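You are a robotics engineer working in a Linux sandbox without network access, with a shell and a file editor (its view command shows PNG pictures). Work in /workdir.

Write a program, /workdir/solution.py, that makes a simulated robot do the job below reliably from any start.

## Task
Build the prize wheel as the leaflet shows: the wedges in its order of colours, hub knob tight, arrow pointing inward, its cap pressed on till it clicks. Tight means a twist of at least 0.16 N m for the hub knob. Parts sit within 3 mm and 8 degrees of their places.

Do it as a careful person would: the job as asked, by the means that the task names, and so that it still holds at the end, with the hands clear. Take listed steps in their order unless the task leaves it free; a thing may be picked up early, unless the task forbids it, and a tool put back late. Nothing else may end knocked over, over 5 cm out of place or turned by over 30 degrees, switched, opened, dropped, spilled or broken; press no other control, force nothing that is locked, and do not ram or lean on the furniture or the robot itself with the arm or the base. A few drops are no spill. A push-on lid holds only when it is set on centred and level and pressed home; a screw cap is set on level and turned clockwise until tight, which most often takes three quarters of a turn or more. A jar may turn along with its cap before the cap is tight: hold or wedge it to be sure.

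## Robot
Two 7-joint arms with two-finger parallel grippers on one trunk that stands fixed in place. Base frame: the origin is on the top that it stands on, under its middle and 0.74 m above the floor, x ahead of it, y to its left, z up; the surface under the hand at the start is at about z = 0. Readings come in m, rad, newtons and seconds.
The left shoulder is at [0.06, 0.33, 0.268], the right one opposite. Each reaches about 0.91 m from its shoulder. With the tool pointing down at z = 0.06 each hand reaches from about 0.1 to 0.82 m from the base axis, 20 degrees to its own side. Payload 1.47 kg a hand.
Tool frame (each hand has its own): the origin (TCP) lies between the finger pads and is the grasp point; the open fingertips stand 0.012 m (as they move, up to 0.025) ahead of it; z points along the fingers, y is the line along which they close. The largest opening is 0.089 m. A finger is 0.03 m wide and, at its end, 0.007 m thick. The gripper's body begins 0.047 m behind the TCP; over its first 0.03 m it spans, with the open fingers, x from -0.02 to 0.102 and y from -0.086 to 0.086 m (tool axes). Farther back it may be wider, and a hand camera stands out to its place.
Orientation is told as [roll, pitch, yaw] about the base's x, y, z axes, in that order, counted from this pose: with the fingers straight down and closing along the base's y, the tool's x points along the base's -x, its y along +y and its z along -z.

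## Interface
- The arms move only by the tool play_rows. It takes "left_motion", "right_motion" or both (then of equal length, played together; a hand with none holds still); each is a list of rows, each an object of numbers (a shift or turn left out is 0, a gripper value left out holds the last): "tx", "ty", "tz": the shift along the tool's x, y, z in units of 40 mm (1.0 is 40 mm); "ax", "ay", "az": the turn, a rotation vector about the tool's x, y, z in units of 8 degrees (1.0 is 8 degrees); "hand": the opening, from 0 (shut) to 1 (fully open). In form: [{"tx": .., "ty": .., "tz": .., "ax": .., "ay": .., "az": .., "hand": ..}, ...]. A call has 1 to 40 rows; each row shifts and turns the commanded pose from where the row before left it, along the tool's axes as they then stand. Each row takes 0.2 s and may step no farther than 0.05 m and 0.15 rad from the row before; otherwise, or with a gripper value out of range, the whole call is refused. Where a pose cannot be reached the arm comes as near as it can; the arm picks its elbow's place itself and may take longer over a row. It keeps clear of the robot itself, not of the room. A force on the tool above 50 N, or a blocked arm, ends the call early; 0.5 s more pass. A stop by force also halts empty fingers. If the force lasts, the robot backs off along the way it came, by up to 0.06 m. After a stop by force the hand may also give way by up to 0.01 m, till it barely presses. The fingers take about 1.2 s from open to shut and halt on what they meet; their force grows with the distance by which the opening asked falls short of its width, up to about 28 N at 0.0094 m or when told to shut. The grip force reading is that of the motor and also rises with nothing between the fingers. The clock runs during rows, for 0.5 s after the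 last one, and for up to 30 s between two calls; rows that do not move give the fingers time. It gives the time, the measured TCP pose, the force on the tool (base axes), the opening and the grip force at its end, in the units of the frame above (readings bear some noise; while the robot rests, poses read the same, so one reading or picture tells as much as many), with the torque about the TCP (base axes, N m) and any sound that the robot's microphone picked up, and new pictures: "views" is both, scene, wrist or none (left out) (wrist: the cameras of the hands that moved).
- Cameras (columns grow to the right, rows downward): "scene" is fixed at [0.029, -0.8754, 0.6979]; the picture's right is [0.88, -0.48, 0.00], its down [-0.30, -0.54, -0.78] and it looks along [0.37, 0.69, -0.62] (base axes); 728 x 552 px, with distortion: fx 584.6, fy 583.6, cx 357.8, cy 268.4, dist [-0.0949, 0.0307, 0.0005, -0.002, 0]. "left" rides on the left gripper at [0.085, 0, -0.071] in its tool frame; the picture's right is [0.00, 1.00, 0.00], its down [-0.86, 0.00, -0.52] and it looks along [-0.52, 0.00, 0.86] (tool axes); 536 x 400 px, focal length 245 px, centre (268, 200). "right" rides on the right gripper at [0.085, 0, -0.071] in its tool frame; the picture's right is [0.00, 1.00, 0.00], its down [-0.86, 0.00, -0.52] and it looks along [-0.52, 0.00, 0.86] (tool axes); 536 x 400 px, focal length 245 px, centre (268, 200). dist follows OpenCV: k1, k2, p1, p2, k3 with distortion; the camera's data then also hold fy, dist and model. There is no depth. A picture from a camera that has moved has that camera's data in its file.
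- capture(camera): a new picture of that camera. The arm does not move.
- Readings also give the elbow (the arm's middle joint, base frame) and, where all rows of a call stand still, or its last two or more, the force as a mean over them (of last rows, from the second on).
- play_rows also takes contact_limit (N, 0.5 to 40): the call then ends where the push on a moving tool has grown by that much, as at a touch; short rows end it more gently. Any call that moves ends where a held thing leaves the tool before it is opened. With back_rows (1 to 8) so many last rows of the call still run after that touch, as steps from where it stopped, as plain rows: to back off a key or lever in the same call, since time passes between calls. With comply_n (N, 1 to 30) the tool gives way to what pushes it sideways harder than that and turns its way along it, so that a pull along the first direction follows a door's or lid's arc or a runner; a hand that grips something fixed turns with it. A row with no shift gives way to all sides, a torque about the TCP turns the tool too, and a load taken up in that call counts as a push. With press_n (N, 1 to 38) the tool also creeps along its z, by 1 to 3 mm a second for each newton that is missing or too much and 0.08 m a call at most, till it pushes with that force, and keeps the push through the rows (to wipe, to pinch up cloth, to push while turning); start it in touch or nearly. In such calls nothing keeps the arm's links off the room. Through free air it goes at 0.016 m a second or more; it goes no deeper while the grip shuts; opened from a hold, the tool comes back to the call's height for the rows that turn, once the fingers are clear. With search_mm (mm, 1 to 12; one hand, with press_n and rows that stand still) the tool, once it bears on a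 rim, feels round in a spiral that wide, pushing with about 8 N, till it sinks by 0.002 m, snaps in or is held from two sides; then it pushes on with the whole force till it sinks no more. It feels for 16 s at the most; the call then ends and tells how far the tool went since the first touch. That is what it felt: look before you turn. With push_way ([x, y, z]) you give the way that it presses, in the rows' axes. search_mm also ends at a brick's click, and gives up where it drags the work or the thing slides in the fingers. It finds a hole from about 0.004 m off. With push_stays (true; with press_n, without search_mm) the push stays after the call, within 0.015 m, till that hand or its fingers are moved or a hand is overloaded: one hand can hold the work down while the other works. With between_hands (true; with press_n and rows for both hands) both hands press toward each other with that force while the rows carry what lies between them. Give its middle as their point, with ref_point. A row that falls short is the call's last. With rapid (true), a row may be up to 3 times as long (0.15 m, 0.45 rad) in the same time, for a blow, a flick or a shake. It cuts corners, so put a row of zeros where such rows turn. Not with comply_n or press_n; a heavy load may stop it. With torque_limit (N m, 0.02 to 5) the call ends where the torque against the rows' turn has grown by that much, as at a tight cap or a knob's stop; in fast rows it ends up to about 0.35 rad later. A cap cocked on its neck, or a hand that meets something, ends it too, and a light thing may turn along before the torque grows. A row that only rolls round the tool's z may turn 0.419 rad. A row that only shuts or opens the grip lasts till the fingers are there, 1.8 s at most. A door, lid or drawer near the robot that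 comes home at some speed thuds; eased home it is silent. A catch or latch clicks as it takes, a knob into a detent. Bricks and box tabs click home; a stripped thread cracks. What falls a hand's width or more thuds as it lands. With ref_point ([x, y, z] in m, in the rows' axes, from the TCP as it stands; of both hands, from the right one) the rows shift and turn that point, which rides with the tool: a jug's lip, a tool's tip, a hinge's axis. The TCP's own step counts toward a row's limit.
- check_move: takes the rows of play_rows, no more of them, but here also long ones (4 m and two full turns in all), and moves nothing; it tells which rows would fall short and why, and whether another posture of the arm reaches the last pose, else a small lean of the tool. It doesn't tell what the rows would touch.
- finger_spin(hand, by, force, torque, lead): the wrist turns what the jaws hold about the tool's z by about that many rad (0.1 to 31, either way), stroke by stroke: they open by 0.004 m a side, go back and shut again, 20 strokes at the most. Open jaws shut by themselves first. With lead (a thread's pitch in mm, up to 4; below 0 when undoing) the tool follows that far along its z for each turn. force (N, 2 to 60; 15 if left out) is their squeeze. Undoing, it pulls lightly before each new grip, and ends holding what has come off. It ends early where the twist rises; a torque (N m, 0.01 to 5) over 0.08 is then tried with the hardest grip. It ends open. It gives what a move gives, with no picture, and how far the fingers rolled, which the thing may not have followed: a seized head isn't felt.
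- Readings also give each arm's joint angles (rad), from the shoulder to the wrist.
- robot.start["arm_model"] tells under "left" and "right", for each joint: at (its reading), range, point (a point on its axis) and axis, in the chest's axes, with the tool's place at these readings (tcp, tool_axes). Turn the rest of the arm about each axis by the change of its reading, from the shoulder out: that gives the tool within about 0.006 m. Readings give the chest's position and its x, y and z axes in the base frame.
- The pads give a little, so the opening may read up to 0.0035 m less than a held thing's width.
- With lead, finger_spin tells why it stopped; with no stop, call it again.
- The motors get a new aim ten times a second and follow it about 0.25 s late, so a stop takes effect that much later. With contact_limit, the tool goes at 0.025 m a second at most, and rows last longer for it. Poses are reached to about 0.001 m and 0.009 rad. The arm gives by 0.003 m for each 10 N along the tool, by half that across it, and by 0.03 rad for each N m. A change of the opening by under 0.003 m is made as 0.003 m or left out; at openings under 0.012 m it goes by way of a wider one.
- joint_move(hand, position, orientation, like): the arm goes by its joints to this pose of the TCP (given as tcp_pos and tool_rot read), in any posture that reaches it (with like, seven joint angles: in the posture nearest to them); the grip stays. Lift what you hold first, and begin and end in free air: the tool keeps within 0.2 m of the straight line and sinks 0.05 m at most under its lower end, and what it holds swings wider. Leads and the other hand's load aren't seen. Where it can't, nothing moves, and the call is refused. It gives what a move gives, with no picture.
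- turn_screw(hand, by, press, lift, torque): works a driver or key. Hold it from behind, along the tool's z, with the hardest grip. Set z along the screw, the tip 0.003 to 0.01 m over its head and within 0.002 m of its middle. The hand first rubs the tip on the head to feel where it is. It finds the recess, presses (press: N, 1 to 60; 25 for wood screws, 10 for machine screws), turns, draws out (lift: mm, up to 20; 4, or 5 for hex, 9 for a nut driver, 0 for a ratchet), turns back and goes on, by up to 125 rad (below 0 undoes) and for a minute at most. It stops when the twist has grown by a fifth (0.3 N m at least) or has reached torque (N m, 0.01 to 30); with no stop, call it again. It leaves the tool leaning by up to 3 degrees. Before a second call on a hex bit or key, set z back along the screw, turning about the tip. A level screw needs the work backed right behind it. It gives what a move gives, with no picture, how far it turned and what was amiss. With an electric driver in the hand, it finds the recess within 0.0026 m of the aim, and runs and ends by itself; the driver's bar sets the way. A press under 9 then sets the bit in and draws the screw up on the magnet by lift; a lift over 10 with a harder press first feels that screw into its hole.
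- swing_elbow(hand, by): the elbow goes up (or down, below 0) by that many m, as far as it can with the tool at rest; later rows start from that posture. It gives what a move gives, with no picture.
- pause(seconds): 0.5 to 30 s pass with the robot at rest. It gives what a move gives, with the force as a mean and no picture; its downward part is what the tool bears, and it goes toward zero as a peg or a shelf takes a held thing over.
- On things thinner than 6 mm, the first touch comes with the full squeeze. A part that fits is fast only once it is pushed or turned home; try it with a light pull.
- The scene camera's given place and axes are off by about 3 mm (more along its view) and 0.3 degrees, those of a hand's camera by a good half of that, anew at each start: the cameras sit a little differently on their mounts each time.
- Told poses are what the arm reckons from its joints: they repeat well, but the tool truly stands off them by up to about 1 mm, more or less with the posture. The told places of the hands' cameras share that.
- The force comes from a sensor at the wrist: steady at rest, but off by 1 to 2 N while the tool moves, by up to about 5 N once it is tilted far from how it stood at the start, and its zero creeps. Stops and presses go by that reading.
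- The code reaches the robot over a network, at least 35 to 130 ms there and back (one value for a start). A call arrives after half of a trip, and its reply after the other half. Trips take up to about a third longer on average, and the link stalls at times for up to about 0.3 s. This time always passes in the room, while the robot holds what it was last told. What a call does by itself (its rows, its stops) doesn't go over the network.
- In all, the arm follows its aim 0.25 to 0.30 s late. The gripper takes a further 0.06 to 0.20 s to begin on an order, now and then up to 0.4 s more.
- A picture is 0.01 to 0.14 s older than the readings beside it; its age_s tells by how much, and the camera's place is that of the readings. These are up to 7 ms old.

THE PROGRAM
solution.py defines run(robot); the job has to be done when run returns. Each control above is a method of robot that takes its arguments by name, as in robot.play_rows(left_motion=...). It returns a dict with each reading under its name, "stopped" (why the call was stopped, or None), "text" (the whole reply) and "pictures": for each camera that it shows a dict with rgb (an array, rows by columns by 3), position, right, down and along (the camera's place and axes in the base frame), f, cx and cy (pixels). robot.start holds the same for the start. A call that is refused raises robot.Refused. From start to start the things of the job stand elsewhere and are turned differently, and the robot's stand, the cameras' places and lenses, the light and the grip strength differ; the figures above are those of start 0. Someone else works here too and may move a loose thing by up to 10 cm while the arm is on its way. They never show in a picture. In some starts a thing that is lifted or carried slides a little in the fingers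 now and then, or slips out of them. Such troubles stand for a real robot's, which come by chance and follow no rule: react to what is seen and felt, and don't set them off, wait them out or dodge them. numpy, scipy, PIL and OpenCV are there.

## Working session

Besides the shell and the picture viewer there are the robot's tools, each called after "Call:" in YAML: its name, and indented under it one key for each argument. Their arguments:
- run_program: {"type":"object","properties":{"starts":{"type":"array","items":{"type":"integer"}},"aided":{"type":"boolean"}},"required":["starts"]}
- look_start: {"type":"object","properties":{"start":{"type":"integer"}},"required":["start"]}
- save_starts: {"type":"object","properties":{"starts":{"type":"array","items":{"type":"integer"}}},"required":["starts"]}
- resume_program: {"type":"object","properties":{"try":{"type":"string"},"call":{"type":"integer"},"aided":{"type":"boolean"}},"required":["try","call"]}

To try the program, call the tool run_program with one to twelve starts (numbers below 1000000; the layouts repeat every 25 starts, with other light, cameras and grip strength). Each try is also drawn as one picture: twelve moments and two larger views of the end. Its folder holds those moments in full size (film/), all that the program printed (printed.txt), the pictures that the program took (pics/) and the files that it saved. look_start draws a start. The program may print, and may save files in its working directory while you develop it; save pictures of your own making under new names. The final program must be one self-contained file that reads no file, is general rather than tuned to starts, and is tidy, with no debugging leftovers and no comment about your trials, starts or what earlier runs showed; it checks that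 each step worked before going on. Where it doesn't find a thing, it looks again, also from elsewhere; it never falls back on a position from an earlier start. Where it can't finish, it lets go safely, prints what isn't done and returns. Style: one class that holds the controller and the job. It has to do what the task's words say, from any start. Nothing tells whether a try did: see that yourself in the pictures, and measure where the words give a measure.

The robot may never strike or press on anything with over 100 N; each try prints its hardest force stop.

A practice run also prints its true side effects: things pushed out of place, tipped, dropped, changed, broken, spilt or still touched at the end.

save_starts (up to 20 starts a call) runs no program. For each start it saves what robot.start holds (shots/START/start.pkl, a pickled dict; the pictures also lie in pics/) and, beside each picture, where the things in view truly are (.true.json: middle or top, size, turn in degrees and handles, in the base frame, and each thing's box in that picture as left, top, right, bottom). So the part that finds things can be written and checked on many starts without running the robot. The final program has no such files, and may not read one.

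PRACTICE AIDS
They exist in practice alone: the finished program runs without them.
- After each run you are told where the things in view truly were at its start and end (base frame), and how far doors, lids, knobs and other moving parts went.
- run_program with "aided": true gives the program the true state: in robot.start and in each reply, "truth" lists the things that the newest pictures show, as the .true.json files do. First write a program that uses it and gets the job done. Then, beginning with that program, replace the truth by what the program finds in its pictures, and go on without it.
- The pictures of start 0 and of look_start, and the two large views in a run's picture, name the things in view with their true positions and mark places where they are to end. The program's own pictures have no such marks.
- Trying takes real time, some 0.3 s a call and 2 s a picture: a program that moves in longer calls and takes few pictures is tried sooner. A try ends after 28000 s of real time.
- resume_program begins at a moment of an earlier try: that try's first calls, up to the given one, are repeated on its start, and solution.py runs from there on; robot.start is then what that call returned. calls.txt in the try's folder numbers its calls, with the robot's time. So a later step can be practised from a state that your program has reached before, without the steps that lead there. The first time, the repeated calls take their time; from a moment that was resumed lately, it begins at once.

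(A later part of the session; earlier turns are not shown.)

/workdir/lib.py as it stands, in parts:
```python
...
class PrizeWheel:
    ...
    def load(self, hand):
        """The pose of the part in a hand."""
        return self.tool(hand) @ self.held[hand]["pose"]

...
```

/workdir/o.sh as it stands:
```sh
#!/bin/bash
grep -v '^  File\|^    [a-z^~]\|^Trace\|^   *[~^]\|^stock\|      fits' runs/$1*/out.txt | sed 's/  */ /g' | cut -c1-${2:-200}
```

Call:
run_program:
  starts: [27,29,30,32]

```text
start 27: the program ran to its end; ended at 746 s after 341 calls; force stops 0; side effects: none; picture: runs/018_start27/film.png
truly, at the start (base frame, m): wheel base middle [0.418, -0.027, 0.042], turned -96.0 degrees; thrust bearing middle [0.184, -0.386, 0.006], turned -11.0 degrees; wheel disc middle [0.41, -0.314, 0.015], turned -87.0 degrees; teal wedge middle [0.352, 0.258, 0.013], turned -112.0 degrees; purple wedge middle [0.562, 0.26, 0.013], turned 96.0 degrees; red wedge middle [0.239, 0.216, 0.013], turned -87.0 degrees; teal wedge middle [0.587, 0.423, 0.013], turned -52.0 degrees; yellow wedge middle [0.192, -0.082, 0.013], turned -175.0 degrees; red wedge middle [0.327, 0.474, 0.013], turned 178.0 degrees; keeper ring middle [0.147, -0.483, 0.006], turned -155.0 degrees; brass spacer middle [0.427, -0.5, 0.005], turned -30.0 degrees; pointer post middle [0.514, 0.139, 0.037], turned -93.0 degrees; pointer arrow middle [0.244, -0.56, 0.005], turned 130.0 degrees; hub knob middle [0.2, -0.21, 0.014], turned 82.0 degrees; pointer cap middle [0.696, -0.394, 0.008], turned -54.0 degrees; leaflet middle [0.683, -0.02, 0.133], turned -90.0 degrees
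truly, at the end (base frame, m): wheel base middle [0.418, -0.028, 0.042], turned -96.0 degrees; wheel disc middle [0.418, -0.028, 0.047], turned -53.0 degrees; teal wedge middle [0.41, -0.087, 0.051], turned -98.0 degrees; yellow wedge middle [0.455, -0.076, 0.051], turned -54.0 degrees; purple wedge middle [0.357, -0.019, 0.051], turned 173.0 degrees; red wedge middle [0.37, -0.065, 0.051], turned -143.0 degrees; teal wedge middle [0.427, 0.032, 0.051], turned 82.0 degrees; yellow wedge middle [0.381, 0.021, 0.051], turned 127.0 degrees; purple wedge middle [0.479, -0.036, 0.051], turned -8.0 degrees; red wedge middle [0.467, 0.009, 0.051], turned 37.0 degrees; keeper ring middle [0.419, -0.028, 0.052], turned -95.0 degrees; brass spacer middle [0.419, -0.028, 0.067], turned 75.0 degrees; pointer post middle [0.506, -0.139, 0.057], turned -141.0 degrees; pointer arrow middle [0.494, -0.123, 0.076], turned -51.0 degrees; hub knob middle [0.418, -0.028, 0.087], turned 147.0 degrees; pointer cap middle [0.641, -0.227, 0.013], turned -90.0 degrees
wall 2311 cpu 50 built 17

start 29: the program ran to its end; ended at 720 s after 388 calls; force stops 0; side effects: pw knob is still touched; picture: runs/018_start29/film.png
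truly, at the start (base frame, m): wheel base middle [0.363, 0.075, 0.042], turned -87.0 degrees; thrust bearing middle [0.148, 0.061, 0.006], turned 73.0 degrees; wheel disc middle [0.384, -0.208, 0.015], turned -77.0 degrees; teal wedge middle [0.372, 0.274, 0.013], turned -34.0 degrees; yellow wedge middle [0.296, 0.583, 0.013], turned -71.0 degrees; purple wedge middle [0.401, 0.535, 0.013], turned -91.0 degrees; red wedge middle [0.165, 0.253, 0.013], turned 117.0 degrees; teal wedge middle [0.557, 0.557, 0.013], turned -135.0 degrees; yellow wedge middle [0.183, 0.392, 0.013], turned -66.0 degrees; purple wedge middle [0.317, 0.407, 0.013], turned 179.0 degrees; red wedge middle [0.601, 0.414, 0.013], turned 97.0 degrees; keeper ring middle [0.164, -0.155, 0.006], turned 175.0 degrees; brass spacer middle [0.275, -0.395, 0.005], turned 88.0 degrees; pointer post middle [0.493, 0.228, 0.037], turned -92.0 degrees; pointer arrow middle [0.422, -0.457, 0.005], turned -68.0 degrees; hub knob middle [0.174, -0.258, 0.014], turned 71.0 degrees
truly, at the end (base frame, m): wheel base middle [0.363, 0.075, 0.042], turned -87.0 degrees; wheel disc middle [0.363, 0.074, 0.047], turned -42.0 degrees; teal wedge middle [0.366, 0.014, 0.051], turned -87.0 degrees; yellow wedge middle [0.408, 0.034, 0.051], turned -42.0 degrees; purple wedge middle [0.424, 0.078, 0.051], turned 3.0 degrees; red wedge middle [0.403, 0.12, 0.051], turned 48.0 degrees; teal wedge middle [0.359, 0.134, 0.051], turned 93.0 degrees; yellow wedge middle [0.317, 0.116, 0.051], turned 138.0 degrees; purple wedge middle [0.301, 0.071, 0.051], turned -177.0 degrees; red wedge middle [0.322, 0.029, 0.051], turned -132.0 degrees; keeper ring middle [0.363, 0.074, 0.052], turned -159.0 degrees; brass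 spacer middle [0.363, 0.075, 0.067], turned 114.0 degrees; pointer post middle [0.493, 0.228, 0.037], turned -92.0 degrees; pointer arrow middle [0.422, -0.457, 0.005], turned -68.0 degrees; hub knob middle [0.364, 0.076, 0.114], turned -121.0 degrees; pointer cap middle [0.402, -0.384, 0.008], turned -127.0 degrees
wall 2026 cpu 59 built 13 (why)
                       ^^^^^^^^^^^^^^^^^^^^^^^^^^^^
KeyboardInterrupt: not inserted

start 30: the program ran to its end; ended at 359 s after 209 calls; force stops 0; side effects: pw wedge0 is still touched; picture: runs/018_start30/film.png
truly, at the start (base frame, m): wheel base middle [0.406, 0.075, 0.042], turned -96.0 degrees; wheel disc middle [0.444, -0.2, 0.015], turned -80.0 degrees; teal wedge middle [0.397, 0.267, 0.013], turned 0.0 degrees; yellow wedge middle [0.29, 0.529, 0.013], turned 142.0 degrees; purple wedge middle [0.394, 0.409, 0.013], turned 15.0 degrees; red wedge middle [0.166, 0.208, 0.013], turned -172.0 degrees; teal wedge middle [0.624, 0.542, 0.013], turned 21.0 degrees; yellow wedge middle [0.219, 0.321, 0.013], turned 105.0 degrees; purple wedge middle [0.453, 0.52, 0.013], turned -171.0 degrees; red wedge middle [0.6, 0.366, 0.013], turned -113.0 degrees; brass spacer middle [0.165, -0.308, 0.005], turned -115.0 degrees; pointer post middle [0.409, 0.336, 0.037], turned -82.0 degrees; pointer arrow middle [0.436, -0.407, 0.005], turned -165.0 degrees; hub knob middle [0.354, -0.38, 0.014], turned -16.0 degrees; pointer cap middle [0.654, -0.189, 0.008], turned 34.0 degrees; leaflet middle [0.682, 0.077, 0.133], turned -90.0 degrees
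truly, at the end (base frame, m): wheel base middle [0.406, 0.075, 0.042], turned -96.0 degrees; wheel disc middle [0.406, 0.075, 0.047], turned -50.0 degrees; teal wedge middle [0.396, 0.267, 0.109], turned 0.0 degrees; yellow wedge middle [0.446, 0.029, 0.051], turned -50.0 degrees; purple wedge middle [0.346, 0.081, 0.051], turned 175.0 degrees; red wedge middle [0.359, 0.037, 0.051], turned -140.0 degrees; teal wedge middle [0.401, 0.015, 0.051], turned -95.0 degrees; yellow wedge middle [0.367, 0.122, 0.051], turned 129.0 degrees; purple wedge middle [0.468, 0.07, 0.051], turned -5.0 degrees; red wedge middle [0.453, 0.115, 0.051], turned 39.0 degrees; keeper ring middle [0.142, 0.044, 0.006], turned -114.0 degrees; brass spacer middle [0.165, -0.308, 0.005], turned -115.0 degrees; pointer post middle [0.409, 0.336, 0.037], turned -82.0 degrees; pointer arrow middle [0.436, -0.407, 0.005], turned -165.0 degrees; hub knob middle [0.354, -0.38, 0.014], turned -16.0 degrees; leaflet middle [0.682, 0.077, 0.133], turned -90.0 degrees
wall 734 cpu 39 built 10 (why)
                       ^^^^^^^^^^^^^^^^^^^^^^^^^^^^
KeyboardInterrupt: not inserted

start 32: the program ran to its end; ended at 848 s after 408 calls; force stops 0; side effects: pw cap is still touched; picture: runs/018_start32/film.png
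truly, at the start (base frame, m): wheel base middle [0.406, 0.074, 0.042], turned -93.0 degrees; thrust bearing middle [0.256, -0.341, 0.006], turned 157.0 degrees; wheel disc middle [0.412, -0.221, 0.015], turned -88.0 degrees; teal wedge middle [0.272, 0.277, 0.013], turned 4.0 degrees; yellow wedge middle [0.154, 0.432, 0.013], turned 107.0 degrees; purple wedge middle [0.529, 0.348, 0.013], turned -177.0 degrees; red wedge middle [0.211, 0.099, 0.013], turned 57.0 degrees; teal wedge middle [0.612, 0.478, 0.013], turned -177.0 degrees; yellow wedge middle [0.356, 0.503, 0.013], turned 69.0 degrees; purple wedge middle [0.392, 0.294, 0.013], turned 171.0 degrees; red wedge middle [0.468, 0.502, 0.013], turned -107.0 degrees; keeper ring middle [0.291, -0.437, 0.006], turned -143.0 degrees; brass spacer middle [0.469, -0.448, 0.005], turned 162.0 degrees; pointer post middle [0.482, 0.244, 0.037], turned -64.0 degrees; pointer arrow middle [0.223, -0.139, 0.005], turned 1.0 degrees; hub knob middle [0.613, -0.425, 0.014], turned 0.0 degrees
truly, at the end (base frame, m): wheel base middle [0.406, 0.074, 0.042], turned -93.0 degrees; wheel disc middle [0.406, 0.073, 0.047], turned -50.0 degrees; teal wedge middle [0.411, 0.135, 0.051], turned 86.0 degrees; yellow wedge middle [0.445, 0.028, 0.051], turned -50.0 degrees; purple wedge middle [0.467, 0.069, 0.051], turned -5.0 degrees; red wedge middle [0.36, 0.034, 0.051], turned -139.0 degrees; teal wedge middle [0.401, 0.012, 0.051], turned -95.0 degrees; yellow wedge middle [0.367, 0.119, 0.051], turned 131.0 degrees; purple wedge middle [0.346, 0.078, 0.051], turned 176.0 degrees; red wedge middle [0.453, 0.113, 0.051], turned 41.0 degrees; keeper ring middle [0.406, 0.074, 0.052], turned -35.0 degrees; brass spacer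 middle [0.406, 0.074, 0.067], turned -135.0 degrees; pointer post middle [0.499, -0.031, 0.057], turned -138.0 degrees; pointer arrow middle [0.486, -0.015, 0.075], turned -48.0 degrees; hub knob middle [0.406, 0.074, 0.087], turned 116.0 degrees; pointer cap middle [0.503, -0.034, 0.116], turned 42.0 degrees
wall 3017 cpu 53 built 16 (why)
                       ^^^^^^^^^^^^^^^^^^^^^^^^^^^^
KeyboardInterrupt: not inserted
```

```bash
cd /workdir; ./o.sh 018_start27 170 | sed -n '/ ring /,$p'; echo =====; ./o.sh 018_start32 170 | sed -n '/ knob /,$p'
```

```text
t=355.8 c191 ring right 2.24 direct lean -0.35 yaw -2.36
 seen 0.84 [-0.8 0. 0. 0. 0. 0. ]
 at grasp 0.91 [ 147.3 -483.4 -0.1 0. 0. 0. ] [-0.4 0.1 0.4 -4.6 1. 1.1] 
 in hand 0.94 [-0. 0.2 -0.1 -0. 0.1 0. ] 0.0579 
 sight disc 0.82 [ 0.4 -0.3 0.3 0.4 0.4 -0.9] 32.2
 in hand 0.86 [-0. 0. -0.1 -0.2 -0. -0. ] 0.0579 
 sight disc 0.75 [ 0.1 0.1 -0. -0.2 -0.5 -0.3] 32.2
 lower 0 [-0. -0.6 -0.6 8.5 -2.8 -1.5] [-0.7, 0.4, 1.2] [-0.04, -0.14, 0.01] stopped in row 2
 sight disc 0.77 [-0.3 -0.4 0.1 0.1 1. 1.2] 32.3
t=389.5 c209 spacer right 0.29 direct lean 0.0 yaw -1.96
 seen 0.7 [-0.7 1.3 -0.1 0. -0. 0. ]
 at grasp 0.94 [ 428.1 -499.8 -0. 0. 0. 0. ] [ 0.2 0.3 -0.7 2. -0. -3.5] 
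 in hand 0.82 [-0.1 0. 0.1 0.4 0. -0. ] 0.0416 
 sight disc 0.89 [ 0.7 0.1 0.2 0.4 -0.8 0.5] 32.5
 in hand 0.8 [ 0.1 -0. 0.1 0.5 0.1 -0. ] 0.0416 
 sight disc 0.86 [-0.2 -0.1 -0.2 0. 0.3 -0.4] 32.3
 lower 0 [ 0.3 0.1 -0.2 4.3 -0.9 -0.1] [-1.0, 0.2, 1.1] [-0.07, -0.09, 0.0] stopped in row 1
 sight disc 0.88 [ 0.3 0. 0.2 0.1 -0. -0.5] 32.5
t=417.3 c223 knob left 1.4 direct lean 0.0 yaw -2.36
 seen 0.71 [-1.8 0.7 -0. 0. 0. 0. ]
 at grasp 0.72 [ 198.8 -210.2 0.1 0. 0. -0. ] [-0.7 0.3 -0.4 0. 0. -1.8] 
 in hand 0.65 [-0.4 0.4 -0. 0. 0. 0. ] 0.0355 
 sight disc 0.8 [-1.4 0.5 -1. -0.3 -0.4 -0.9] 31.5
 in hand 0.68 [ 0.1 0. -0. 0. 0. 0. ] 0.0355 
 sight disc 0.72 [ 0. 0.3 -0.3 0.1 0.2 -0.8] 31.3
 lower 0 [-0.1 0.3 7.8 0.8 -4. 0.5] [0.2, 0.2, 0.6] [0.02, 0.02, 0.02] stopped in row 4
 turned [4.712, -2.094] [ 418.3 -28. 80.1 -2.8 -1.9 -2025. ] [-0.2, 2.1, 3.4] None
 pulled True -1.2 [ 418.3 -28. 80.2 -2.8 -1.9 -2025. ] [0.7, 0.6, 0.2] stopped in row 3 (left hand): the force on the tool changed by as much as was asked; the commanded 
 spin 515.0 [ 417.6 -28. 78.3 4.3 -5.6 2857.2] 0.0525 ['fingers rolled: 17.104', 'strokes: 6']
 spin 579.8 [ 417.6 -27.5 76.7 -5.8 -4.1 2843.2] 0.0525 ['fingers rolled: 15.708', 'strokes: 6']
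STOPPED 243 finger_spin the twist at the wrist rose to the torque asked for
 spin 604.5 [ 416.8 -28.4 76.2 -2.8 -1.8 -2053. ] 0.0525 ['fingers rolled: 1.484', 'strokes: 3', 'stopped: the twist at the wrist rose to the torque asked for']
 sight disc 0.82 [ 0.2 -0.5 0.8 -0.6 -0.3 0.6] 32.1
t=608.4 c246 post left 0.09 direct lean 0.0 yaw 0.0
 seen 0.94 [ -1.3 2.5 -0. -0. -0. 179.9]
 at grasp 0.86 [ 513.5 138.7 -0.2 -0. -0. 1502.9] [ 1.3 -0.5 -0.1 -0. 3. 15.9] 
 in hand 0.94 [ -3.7 0.3 3.7 3.9 113.8 -0.9] 0.016 SLID
 sight base 0.87 [-0.1 -1. -0.1 -0.2 -0.3 -0.2] -0.1
 in hand 0.94 [ 0.7 -0. -0. -0.6 0. 3.6] 0.016 
 sight base 0.59 [-0.9 0.8 0.1 0.1 0.1 16.3] 0.1
 lower 0 [ 0.3 0.3 22.5 1.5 3.9 -2.2] [0.1, 0.1, 1.3] [0.1, 0.06, 0.03] stopped in row 3
 in hand 0.93 [ 0. -0. -0. -0.3 0. 0.4] 0.016 
 sight base 0.75 [ 1.2 -0.8 -0.1 -0. 0.1 -16.8] -0.0
 lower 1 [-0.4 -0.2 21.5 1. 4. 2.9] [0.1, -0.1, 0.3] [0.02, 0.09, 0.03] stopped in row 4
 lower 2 [-1.5 -0.3 12.7 2. -0. 2. ] [-0.4, -2.5, 0.4] [-0.09, 0.17, 0.11] stopped in row 8
 firmly [-1.5 -0.3 12.4 3. 2. 5.2] [-0.7, -2.4, 0.5] 
 push [ 0.1 -0.1 5.2] -1.0 [0.3, -0.3, 0.0] 0.0 
 push [ 3.3 -4.5 -0.2] -1.0 [-5.9, 6.5, 31.5] 0.0 
 push [ 3.6 -4.6 -0.3] -1.0 [0.4, 0.3, 0.8] 0.0 the force on the tool changed 
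 sight base 0.73 [ 0. 0.3 -0. -0. -0.1 0.4] -0.0
 sight post 0.91 [ 0.2 0.1 0. -0. -0. 0.4] 20.0
t=658.3 c283 arrow right 0.44 direct lean 0.0 yaw -3.14
 seen 0.99 [-1.2 0.2 -0.1 -0. 0. 10.3]
 at grasp 0.66 [ 231. -544.5 -0.2 -0. 0. -871.5] [-0.2 0.2 -0.5 3. 2. 4.1] 
 in hand 0.71 [ -0.9 -0.3 -1.1 -36.9 119.9 -1.7] 0.0198 SLID
 sight base 0.91 [-0.5 2.2 -0. 0.1 -0. 0.8] -0.0
 sight post 1.0 [-0.2 0.2 -0. -0. 0. 1.6] 20.0
 in hand 0.66 [-0. 0.3 -0. 0. -0.1 -9.4] 0.0198 
 sight base 0.93 [-0.2 -0.3 0. 0. -0. 0.3] -0.0
 sight post 0.0 [ 0. -0.2 -0. 0. 0. -2. ] 20.0
 lower 0 [ 0.1 -0.3 9.7 -2.5 8.6 -0.7] [-0.4, -0.4, 0.8] [-0.06, -0.16, -0.01] stopped in row 1
 firmly [-0.2 -0.5 -0.7 -1.4 3.6 -0.6] [-0.5, -0.2, 4.5] 
 sight base 0.91 [-0.1 -0.1 -0. 0. 0. -1.3] -0.0
 sight post 0.8 [ 0.3 -0.2 -0. 0. 0.1 -3.6] 20.0
t=688.8 c301 cap right 1.71 direct lean -0.2 yaw 1.57
 seen 0.97 [ -0.3 2.2 0. 0. -0. -80.8]
 at grasp 0.58 [ 697.4 -394.4 0. 0. -0. 625.8] [ 0.5 -0.1 -0.1 -1.2 -2. 3.9] 
 in hand 0.97 [ -0.2 -2.7 0.6 -363.4 -3.8 -2.9] 0.0198 SLID
 sight base 0.78 [-0.5 0.2 0. -0. 0. -2.1] 0.0
 sight post 0.92 [ 0. -0.1 -0. 0. 0. 1.1] 20.0
 in hand 1.0 [ 0.2 -0.1 0.6 -69.4 -4.3 -0.6] 0.0198 SLID
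 sight base 0.93 [ 0.4 -0. -0.1 -0. -0. 3. ] -0.0
 sight post 0.0 [-0.3 0.1 0. -0. -0.1 0.5] 20.0
 lower 0 [ 0.6 0.1 12.9 -0.7 -4.1 -0.5] [-0.7, 0.1, 0.1] [-0.01, -0.1, -0.02] stopped in row 4
 in hand 0.93 [ -0.2 -1.9 -2.3 -340.8 -2.5 4.7] 0.0198 SLID
 sight base 0.87 [ 0.1 -0.4 0. 0. 0. -0.7] -0.0
 sight post 0.0 [-0.3 0.1 0. -0. -0.1 0.5] 20.0
 lower 1 [ 0. 0.4 9.8 -4.4 -1.3 -1.2] [-0.6, 0.0, 0.0] [-0.02, -0.11, -0.06] stopped in row 5
 firmly [ 0.5 -0.6 3.6 -0.5 -6.4 -0.4] [-0.4, -0.2, 1.5] 
 push [-0.7 0.4 -3.8] -1.0 [-0.9, 0.3, 0.1] 0.0 thud
 push [ 4.1 3. -3.9] -1.0 [-12.2, -2.8, 35.9] 0.0 thud
 push [ 4.6 3.4 -3.8] -1.0 [-1.0, 0.0, 1.1] 0.0 the force on the tool changed thud
 push [ 2.3 1.4 -3.9] -1.0 [-2.0, -0.4, 11.4] 0.0 thud
 push [ 3.8 2.9 -4. ] -1.0 [-0.9, 0.3, 1.4] 0.0 the force on the tool changed thud
 push [ 3.1 1.4 -3.7] -1.0 [-1.9, -0.3, 13.5] 0.0 thud
 push [ 2.2 1.2 -3.9] -1.0 [-1.0, -0.3, 1.1] 0.0 the force on the tool changed thud
 sight base 0.77 [-0.1 0.6 0. 0. 0. -0.3] 0.0
 sight post 0.0 [-0.3 0.1 0. -0. -0.1 0.5] 20.0
KeyboardInterrupt: does not sit
=====
t=458.0 c240 knob right 0.12 direct lean 0.0 yaw -0.39
 seen 0.92 [ 1.3 0.4 0. 0. -0. -0. ]
 at grasp 0.75 [ 612.6 -425.3 0. 0. -0. -0. ] [ 0.2 0.3 0.1 4. 2. -3.3] 
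 in hand 0.67 [-0.1 0.1 0. -0. -0.1 -0. ] 0.036 
 sight disc 0.8 [-0.5 0.2 0.2 0.1 0.6 -1.8] 31.6
 in hand 0.73 [ 0. 0. -0. 0. -0.1 0. ] 0.036 
 sight disc 0.76 [-0.2 -0. 0.2 -0. 0.1 0. ] 31.8
 lower 0 [ 0.2 0. 7. -1.3 -4.9 0.2] [-0.1, -0.1, 1.1] [-0.02, 0.03, 0.01] stopped in row 5
 turned [1.396, -5.411] [406.4 73.6 80.1 5.8 -7.5 766. ] [-1.3, -1.8, 5.4] None
 pulled True 1.3 [406.4 73.6 80.2 5.8 -7.5 766. ] [-0.3, -0.1, 0.6] stopped in row 3 (right hand): the force on the tool changed by as much as was asked; the commanded po
 spin 546.8 [406.4 73.3 77.9 -8.6 1.3 766. ] 0.0536 ['fingers rolled: 15.708', 'strokes: 6']
 spin 613.6 [406. 72.9 75.8 -0.5 16.5 762.9] 0.0536 ['fingers rolled: 15.708', 'strokes: 6']
STOPPED 256 finger_spin the twist at the wrist rose to the torque asked for
 spin 652.1 [ 405.5 72.6 75.2 16.2 13.6 2909.1] 0.0532 ['fingers rolled: 4.922', 'strokes: 4', 'stopped: the twist at the wrist rose to the torque asked for']
 sight disc 0.81 [-0.6 -0.1 -0.1 -0.1 0.4 2.3] 31.7
t=656.1 c259 post left 0.2 direct lean 0.0 yaw -1.57
 seen 0.94 [ 1.3 1.9 -0. 0. -0. 49.9]
 at grasp 0.91 [482. 245.2 -0.2 0. -0. 438.6] [ 0.7 -0.1 -0.1 7. 0.1 30.4] 
 in hand 0.88 [-0.2 -0.3 -0. -0.3 1.2 -4.6] 0.016 
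 sight base 0.74 [-2.6 2.3 0.8 -0.2 -0. -8.8] 0.0
 in hand 0.91 [ 0. -0. -0. -0.5 1. -2.2] 0.016 
 sight base 0.65 [-0.5 -0. -0. -0.1 -0.1 21.9] 0.0
 lower 0 [ 0.3 -0.1 19.8 -0.8 -3.8 -0.9] [-0.4, 0.4, 1.0] [-0.04, -0.01, 0.0] stopped in row 5
 firmly [ 1.1 0.3 19.6 -0.8 -3.8 -0.9] [-0.5, 0.6, 1.2] 
 in hand 0.91 [ 0.1 -0. 0. -0.5 1.9 -6.9] 0.016 
 sight base 0.57 [ 1.3 -1.4 0. 0.1 -0. 10.4] 0.0
 lower 1 [ 0.2 0.5 19.3 -1.2 -1.9 -2.2] [0.1, 0.6, 0.9] [-0.06, 0.04, -0.01] stopped in row 5
 firmly [ 0.3 0.5 19.3 -1.2 -1.9 -2.2] [-0.4, 0.7, 1.4] 
 lower 2 [ 0.3 -1.7 17.5 -1.2 -0.9 -2.2] [-0.3, -0.3, 0.8] [-0.11, 0.01, -0.02] stopped in row 6
 firmly [ 0.5 -1.8 -0.6 -3.2 -0.9 -2.2] [-4.0, -0.4, 8.4] 
 sight base 0.69 [ 0.2 0.3 -0. -0. 0.1 -18.9] 0.0
 sight post 0.89 [-0.1 0.4 -0. -0.1 0.1 9.7] 20.0
t=705.6 c293 arrow right 0.46 direct lean 0.0 yaw 0.0
 seen 0.98 [ 1.5 0.2 -0.1 0. 0. 2.5]
 at grasp 0.94 [ 242.3 -138.7 -0.2 -0. 0. -3126.8] [ 0.3 -0.6 -0.5 -3. 3. 4.2] 
 in hand 0.83 [ -0.7 0.2 0. 0. -0.2 -14.5] 0.02 
 sight base 0.64 [ -1.4 -0.7 -0.1 -0.1 -0.1 -14.2] -0.0
 sight post 0.9 [-0.8 -0.7 -0. 0.1 -0.2 -0. ] 19.9
 in hand 0.77 [ 0.2 -0.1 -0.1 0. 0.3 1. ] 0.02 
 sight base 0.64 [ 0.1 -0.3 -0.1 0. -0. 2.2] -0.1
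 sight post 0.87 [ 0.8 0. 0.1 0. 0.1 -1.2] 19.9
 lower 0 [ 0.1 -0.3 0.3 -2.2 2.1 0.5] [0.1, -0.3, 1.6] [-0.01, -0.02, 0.01] stopped in row 1
 sight base 0.54 [-0.3 -2. 0.1 0. 0.1 10.3] 0.0
 sight post 0.61 [-0.1 0.3 -0. 0. -0. -9.7] 20.0
t=735.3 c311 cap right 1.26 direct lean 0.0 yaw 0.0
 seen 0.87 [ 5.4 1. -0. 0. -0. 80.5]
 at grasp 0.5 [ 594.8 -189.6 -0. -0. 0. 936.7] [ 0.6 0.2 0.4 -5. -0.1 29.7] 
 in hand 1.0 [ -3.2 -0. -3. -8.3 502.1 1.2] 0.02 SLID
 sight base 0.57 [-0.2 -0. -0.2 0. -0. -3.6] -0.2
 sight post 0.68 [-0.5 -0.4 -0. 0.1 -0.1 2.8] 19.8
 in hand 0.96 [ -2. -0. 2.8 7. 301.3 -0.3] 0.02 SLID
 sight base 0.85 [-0.5 0.2 0.3 -0.2 0. -1.7] 0.1
 sight post 0.65 [ 0.5 0. 0. -0.1 0.1 2.2] 20.0
 lower 0 [-1.4 -0.5 10.9 0.1 3.6 -0.2] [-0.1, -0.3, 1.9] [-0.1, -0.02, 0.02] stopped in row 6
 firmly [-1.3 -0. 10.8 0.1 3.6 -0.2] [0.2, 0.0, 2.2] 
 in hand 0.83 [ 1.5 -0. 0.1 0. 0.1 0.1] 0.02 SLID
 sight base 0.84 [-0.5 -0.6 0.2 -0.1 0.1 1.1] 0.2
 sight post 0.56 [ 0.1 -0. 0. 0. 0. -0.7] 20.2
 lower 1 [-1.2 -0.2 10.6 -1.2 -5.3 -0. ] [-0.1, -0.1, 1.9] [-0.07, -0.05, -0.01] stopped in row 5
 firmly [-1. -0.7 10.7 -3.9 -9.3 0.1] [-0.3, -0.4, 2.4] 
 lower 2 [-1.5 -0.3 10.7 -1.9 1.7 1.3] [-0.3, 0.2, 1.6] [-0.08, -0.06, 0.0] stopped in row 5
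 firmly [-1.2 -0.5 10.7 -4.7 -1.3 3.4] [-0.1, 0.0, 2.5] 
 lower 3 [-0.8 -0.7 10.7 5. 6.8 -6.6] [-0.3, 0.0, 2.0] [-0.12, -0.06, 0.02] stopped in row 4
 firmly [-0.3 -0.5 10.7 3.6 5.8 -4. ] [-0.1, 0.0, 2.3] 
 lower 4 [-1. 0.5 10.5 1.6 -3.2 3.9] [-0.2, 0.0, 1.8] [-0.06, -0.09, -0.03] stopped in row 5
 firmly [-0.8 0.1 10.4 -2.5 -7.3 5.5] [-0.1, -0.2, 2.1] 
 lower 5 [-0.8 -1. 10.5 0.1 1.7 -3.6] [-0.4, 0.0, 1.8] [-0.1, -0.06, 0.0] stopped in row 5
 firmly [-0.5 -0.8 10.5 -2.6 -2.3 -1.5] [-0.3, -0.2, 2.3] 
 lower 6 [-1.6 -0.3 10.6 7.1 4.8 -1.4] [-0.1, 0.0, 2.0] [-0.09, -0.06, 0.0] stopped in row 5
 firmly [-1.4 -0.3 10.5 7.1 4.8 -1.4] [-0.3, 0.2, 2.4] 
 lower 7 [ 0.2 -0.4 10.9 -3.3 -2.3 -2.2] [0.1, -0.4, 2.4] [-0.08, -0.07, -0.02] stopped in row 5
 firmly [ 0. -0.6 10.7 -4. -0.3 -2.9] [0.5, -0.7, 3.0] 
 lower 8 [-1.2 0.9 10.6 -4. -1.3 -2.9] [-0.1, -0.1, 2.0] [-0.05, -0.09, -0.04] stopped in row 5
 firmly [-1.1 0.3 10.6 -7.4 -5.3 -0.5] [0.0, -0.2, 2.5] 
 lower 9 [-0.2 -0.4 10.6 3.6 3.8 -1. ] [-0.3, -0.1, 2.0] [-0.1, -0.09, -0.02] stopped in row 5
 firmly [-0.2 -1. 10.6 1.5 -0.2 0.9] [-0.2, -0.3, 2.3] 
 lower 10 [-1.7 -1.3 10.6 0.9 -0.3 2.1] [-0.4, -0.4, 1.9] [-0.08, -0.05, -0.02] stopped in row 5
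 firmly [-1.1 -0.8 10.7 -2.6 -3.3 3.5] [-0.3, 0.0, 2.2] 
 lower 11 [ 0.5 0.7 11. -2.6 -4.3 3.5] [0.2, -0.1, 2.1] [-0.06, -0.06, -0.02] stopped in row 4
 firmly [-0.4 0.4 10.6 -6. -5.3 4.9] [0.2, 0.0, 2.6] 
 lower 12 [-2.4 -0.6 10.6 2.3 -7.3 -5.4] [-0.5, 0.2, 2.1] [-0.13, -0.1, 0.0] stopped in row 4
 firmly [-2.2 -1.1 10.7 -1.2 -9.3 -2. ] [-0.5, -0.1, 2.3] 
 lower 13 [ 0.4 -0.6 10.8 0.9 -0.3 -1.9] [-0.3, 0.0, 2.0] [-0.11, -0.08, -0.01] stopped in row 5
 firmly [-0. -0.7 10.6 0.2 -0.3 -2.6] [-0.1, -0.4, 2.5] 
KeyboardInterrupt: not inserted
```

```bash
cd /workdir && ./o.sh 018_start29 170 | sed -n '/ knob /,$p' | head -24; echo =====; ./o.sh 018_start30 170 | tail -22; for s in 27 29 30 32; do echo == $s; grep "result\|SLID\|LOST\|looked\|STOPPED\|REFUSED\|SPUN\|WIDTH" runs/018_start$s/out.txt | sed 's/  */ /g' | cut -c1-150; done
```

```text
t=436.4 c245 knob left 4.38 RELAY lean -0.35 yaw 2.36
 seen 0.8 [-0.7 0.2 0.1 -0. 0. -0. ]
 at grasp 0.39 [ 172.2 -258.7 0.2 -0. -0. 0. ] [ 0.1 0.2 0.1 4.9 -5. -0.2] 
t=453.1 c253 knob left 4.23 RELAY lean -0.35 yaw 2.36
 seen 0.82 [ 0. -0.1 0.1 -0. 0. 0. ]
 at grasp 0.28 [ 172.2 -258.8 0.3 -0. 0. 0. ] [-0.3 -0.7 -0. -1.4 3. 1.7] 
t=464.0 c259 knob left 4.24 RELAY lean -0.35 yaw 2.36
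 seen 0.81 [-0.1 0.2 0.1 -0. 0. -0. ]
 at grasp 0.57 [ 172.3 -258.9 0.4 -0. 0. 0. ] [ 0.1 -0. 0. 2.9 -2. -0.2] 
 in hand 0.7 [-0.2 -0.3 -0. -0.3 0.3 -0. ] 0.036 
 put down [ 304.8 -199.5 0.3 -0.3 0.3 0. ]
t=489.8 c272 knob left 0.08 direct lean 0.0 yaw 2.36
 seen 0.76 [ 0.2 0.6 0. 0. -0. 0. ]
 at grasp 0.6 [ 304.8 -198.9 0.1 -0. 0. -0. ] [-0.1 -0.1 -0.5 4. 5. -3.2] 
 in hand 0.74 [ -4.4 -3.8 -0.5 -254.2 272.2 -1.1] 0.036 SLID
 sight disc 0.75 [-0.8 -0. -0.2 -0.9 -0.6 -0.2] 32.2
 in hand 0.59 [ 0. 0.1 0.1 -0.1 0. 0. ] 0.036 
 sight disc 0.74 [ 0. 0.2 -0.5 0.2 -0.1 0.8] 31.7
 lower 0 [-0.3 0.1 10.1 -1.8 4.1 2.5] [-1.3, -0.4, 0.1] [0.05, -0.09, 0.03] stopped in row 3
 turned [4.887, -1.396] [ 372.8 76.8 87.9 -885.7 -591.9 2686.5] [-1.8, -2.9, 3.9] None
 pulled False 0.7 [ 372.5 79.1 93.5 -884.4 -597.3 2692.7] [-0.8, -0.1, -0.5] None
 in hand 0.69 [-0.1 -0.1 -0. 0.1 0. -0. ] 0.036 
 sight disc 0.76 [ 0.2 0.3 1.1 0.2 -0.2 0.5] 32.8
 lower 1 [-0.1 0.3 8.9 3.5 2.5 1.1] [-1.6, 0.2, 0.3] [-0.04, -0.13, -0.02] stopped in row 5
=====
 sight disc 0.55 [-1. 0.4 -0.7 -0.3 -0.1 3.1] 31.9
 in hand 0.88 [-0.1 0. 0. 0.2 0.2 -0.4] 0.0119 
 sight disc 0.61 [ 0. 0.2 -0.2 0.1 -0.1 -0.6] 31.6
 lower 0 [-0.3 -0.2 0. -0.6 0.7 -2.3] [-0.1, 0.3, 1.1] [-0.04, 0.04, 0.0] stopped in row 8
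 sight disc 0.69 [-0.5 -0.2 0.1 -0. -0.2 -8.2] 31.7
 result 0.93 [ 0. -0.3 0.4 -17.5 -10. 10.7]
t=302.7 c176 yellow right 3.45 direct lean -0.2 yaw -0.39
 seen 0.72 [-2.7 1. -0. -0. -0. -1.9]
 at grasp 0.92 [ 212.8 347.7 0.2 0. -0. 1825.7] [ 0.5 -0.2 0.9 -0.5 3. 7.2] 
 in hand 0.74 [-0.1 0. 0.1 -0.6 -0.1 5.5] 0.0119 
 sight disc 0.78 [ 0.8 -0.3 0.7 -0.1 0.4 -2.1] 32.4
 in hand 0.82 [-0.2 -0.1 0.1 0.3 0. -1.8] 0.0119 
 sight disc 0.71 [ 0.2 0.1 -0.2 0.3 -0.2 3.3] 32.2
 lower 0 [ 0. -1.2 -1.5 -0.3 0.1 0.5] [-0.1, 0.2, 1.4] [-0.1, -0.01, 0.01] stopped in row 8
 sight disc 0.83 [ 0.3 -0.2 0. -0.5 0.3 -4.2] 32.2
 result 0.97 [ 0. -0.2 -0.5 -4.6 5.6 -6.3]
t=337.4 c198 teal left 2.51 direct lean 0.2 yaw 0.39
 seen 0.93 [-0.3 0.2 0.2 -0. 0. 1.6]
 at grasp 0.94 [424.1 266.8 0.1 -0. -0. 10.7] [-1. -0.3 -0.3 -3.4 -1. 6.9] 
REFUSED joint_move left [0.373 0.224 0.125] [ 1.27 -0.19 -1.01 2.45 -0.02 1.07 0.65] it found no way there; nothing moved
REFUSED joint_move left [0.371 0.219 0.141] [ 1.24 -0.22 -0.98 2.42 0. 1.13 0.65] it found no way there; nothing moved
KeyboardInterrupt: not inserted
== 27
 result 0.98 [ 0.8 -0.3 0.1 -5.4 -33.5 -0.2]
 result 0.98 [ 0.9 0.1 -0.2 -4.8 -17.2 4.5]
 result 0.97 [ 0. -0.5 0.4 -21.1 -14.6 -7.5]
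 result 0.98 [ -0.4 0. 1.2 3.5 -38.8 5.8]
 result 0.9 [ -0.3 -0.1 1.8 -40. 13.9 0.4]
 result 0.86 [ 0. -0.6 0.3 -34.2 10. 6.6]
 result 0.98 [ 0.4 -0.2 -1.1 -1.4 12.6 -0.1]
 result 0.89 [ 0.6 -0. 0.4 3.1 -47.3 -0.5]
STOPPED 243 finger_spin the twist at the wrist rose to the torque asked for
 in hand 0.94 [ -3.7 0.3 3.7 3.9 113.8 -0.9] 0.016 SLID
 in hand 0.71 [ -0.9 -0.3 -1.1 -36.9 119.9 -1.7] 0.0198 SLID
 in hand 0.97 [ -0.2 -2.7 0.6 -363.4 -3.8 -2.9] 0.0198 SLID
 in hand 1.0 [ 0.2 -0.1 0.6 -69.4 -4.3 -0.6] 0.0198 SLID
 in hand 0.93 [ -0.2 -1.9 -2.3 -340.8 -2.5 4.7] 0.0198 SLID
== 29
 result 0.95 [-0.4 -0.1 0.9 3.5 -6. -3.5]
 result 0.96 [ 0.7 0.1 -0.1 -3.1 -8. -3.2]
 result 0.98 [ 0.8 -0.7 -1.3 2.3 1.2 -13.3]
 result 0.95 [ -0.3 -0.2 1.1 -14.9 -17.7 3.2]
 result 0.88 [ 1. -0.2 0.2 6.8 -25.9 6.4]
 result 0.97 [ 0.8 -0.4 0.5 -0.5 -3.8 2.8]
 result 1.0 [ 0.5 -0.2 -0.8 1.3 -1.2 2.4]
 result 0.91 [ 0.1 0. 0.2 6.6 -75.3 0.5]
 in hand 0.74 [ -4.4 -3.8 -0.5 -254.2 272.2 -1.1] 0.036 SLID
== 30
 result 0.94 [ 0.6 -0.3 0.6 -18.2 -7. -11.8]
STOPPED 80 play_rows stopped in row 5 (left hand): the held thing left the tool; the commanded pose is now the measured one
 LOST purple [ 417.3 415. 123.4 953.2 -2791.1 99.4] 
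 result 0.97 [ 0.9 -0.1 -0.4 2.9 -3.6 2.5]
 result 0.98 [ 0.4 -0.2 -0.9 0.8 1.5 -1.7]
 result 0.91 [ -0.1 -0.5 0.8 -18.3 -19.1 -3.8]
 result 0.98 [ 0.4 -0.9 0.8 1.7 10.5 -5.3]
 looked for purple []
 looked for purple []
 looked for purple [np.float64(0.95)]
 result 0.93 [ 0. -0.3 0.4 -17.5 -10. 10.7]
 result 0.97 [ 0. -0.2 -0.5 -4.6 5.6 -6.3]
REFUSED joint_move left [0.373 0.224 0.125] [ 1.27 -0.19 -1.01 2.45 -0.02 1.07 0.65] it found no way there; nothing moved
REFUSED joint_move left [0.371 0.219 0.141] [ 1.24 -0.22 -0.98 2.42 0. 1.13 0.65] it found no way there; nothing moved
== 32
 result 0.98 [ 1. -0.1 0.5 9. -43.9 3.5]
 result 0.95 [ 0.4 0.2 1.1 -1.4 -45.7 1.1]
 result 0.96 [-0.6 -0.2 -0.4 0.8 2.7 -3.5]
 result 0.97 [ 0.7 -0.4 0.4 6.4 4.8 -5.2]
 result 0.81 [-1.3 0.1 3.1 -7.5 23.7 2.5]
 result 0.94 [ 0.4 -0.4 0.1 -24. -23.6 10.6]
 result 0.98 [ 0.2 0.1 -0.7 -2.8 9.4 1.1]
 result 0.99 [ 0.9 0. 0.4 -5.7 -3. -2.6]
STOPPED 256 finger_spin the twist at the wrist rose to the torque asked for
 in hand 1.0 [ -3.2 -0. -3. -8.3 502.1 1.2] 0.02 SLID
 in hand 0.96 [ -2. -0. 2.8 7. 301.3 -0.3] 0.02 SLID
 in hand 0.83 [ 1.5 -0. 0.1 0. 0.1 0.1] 0.02 SLID
```

```bash
cd /workdir && cat > sh2.py <<'E'
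import sys,pickle,cv2,numpy as np,glob
# sh2.py cols px RUN:i,j,k RUN:a-b ...
cols,px=int(sys.argv[1]),int(sys.argv[2]);ims=[]
for a in sys.argv[3:]:
    run,idx=a.split(':');S=pickle.load(open(glob.glob('/workdir/runs/'+run+'*')[0]+'/shown.pkl','rb'))
    for x in idx.split(','):
        for i in (range(int(x.split('~')[0]),int(x.split('~')[1])+1) if '~' in x else [int(x)]): ims.append(cv2.resize(cv2.imdecode(S[i],1),(px,px),interpolation=cv2.INTER_AREA))
while len(ims)%cols: ims.append(ims[0]*0)
cv2.imwrite('/workdir/tmp/a.png',np.vstack([np.hstack(ims[j:j+cols]) for j in range(0,len(ims),cols)]))
E
cat > idx.py <<'E'
import sys,glob,re
# index of shown overlays by replaying out.txt
n=0;out=[]
for l in open(glob.glob('/workdir/runs/'+sys.argv[1]+'*')[0]+'/out.txt'):
    t=l.split()
    if l.startswith('t='): out.append('\n'+t[2]+':')
    if t and (t[0] in('seen','sight','result') or t[:2]==['in','hand']): out.append(f"{n}{t[1][0] if t[0]=='sight' else t[0][0].upper()}");n+=1
print(' '.join(out).split('\n',int(sys.argv[2]) if len(sys.argv)>2 else 0)[-1])
E
python3 idx.py 018_start27 13; python3 idx.py 018_start32 13; python3 idx.py 018_start29 13
```

```text
knob: 79S 80I 81d 82I 83d 84d 
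post: 85S 86I 87b 88I 89b 90I 91b 92b 93p 
arrow: 94S 95I 96b 97p 98I 99b 100p 101b 102p 
cap: 103S 104I 105b 106p 107I 108b 109p 110I 111b 112p 113b 114p
ring: 72S 73I 74d 75I 76d 77d 
spacer: 78S 79I 80d 81I 82d 83d 
knob: 84S 85I 86d 87I 88d 89d 
post: 90S 91I 92b 93I 94b 95I 96b 97b 98p 
arrow: 99S 100I 101b 102p 103I 104b 105p 106b 107p 
cap: 108S 109I 110b 111p 112I 113b 114p 115I 116b 117p
spacer: 75S 76I 77d 78I 79d 80d 
knob: 81S 
knob: 82S 
knob: 83S 84I 
knob: 85S 86I 87d 88I 89d 90I 91d
```

```bash
cd /workdir && python3 sh2.py 5 290 018_start27:86,95,103,104,107,110 018_start32:108,109,112,115 018_start29:85,86,88 018_start27:109 018_start32:114; cp tmp/a.png tmp/b.png;  python3 sh2.py 4 300 018_start27:87,89,91 018_start32:92,94,96,101,104
```

```text
(no output)
```

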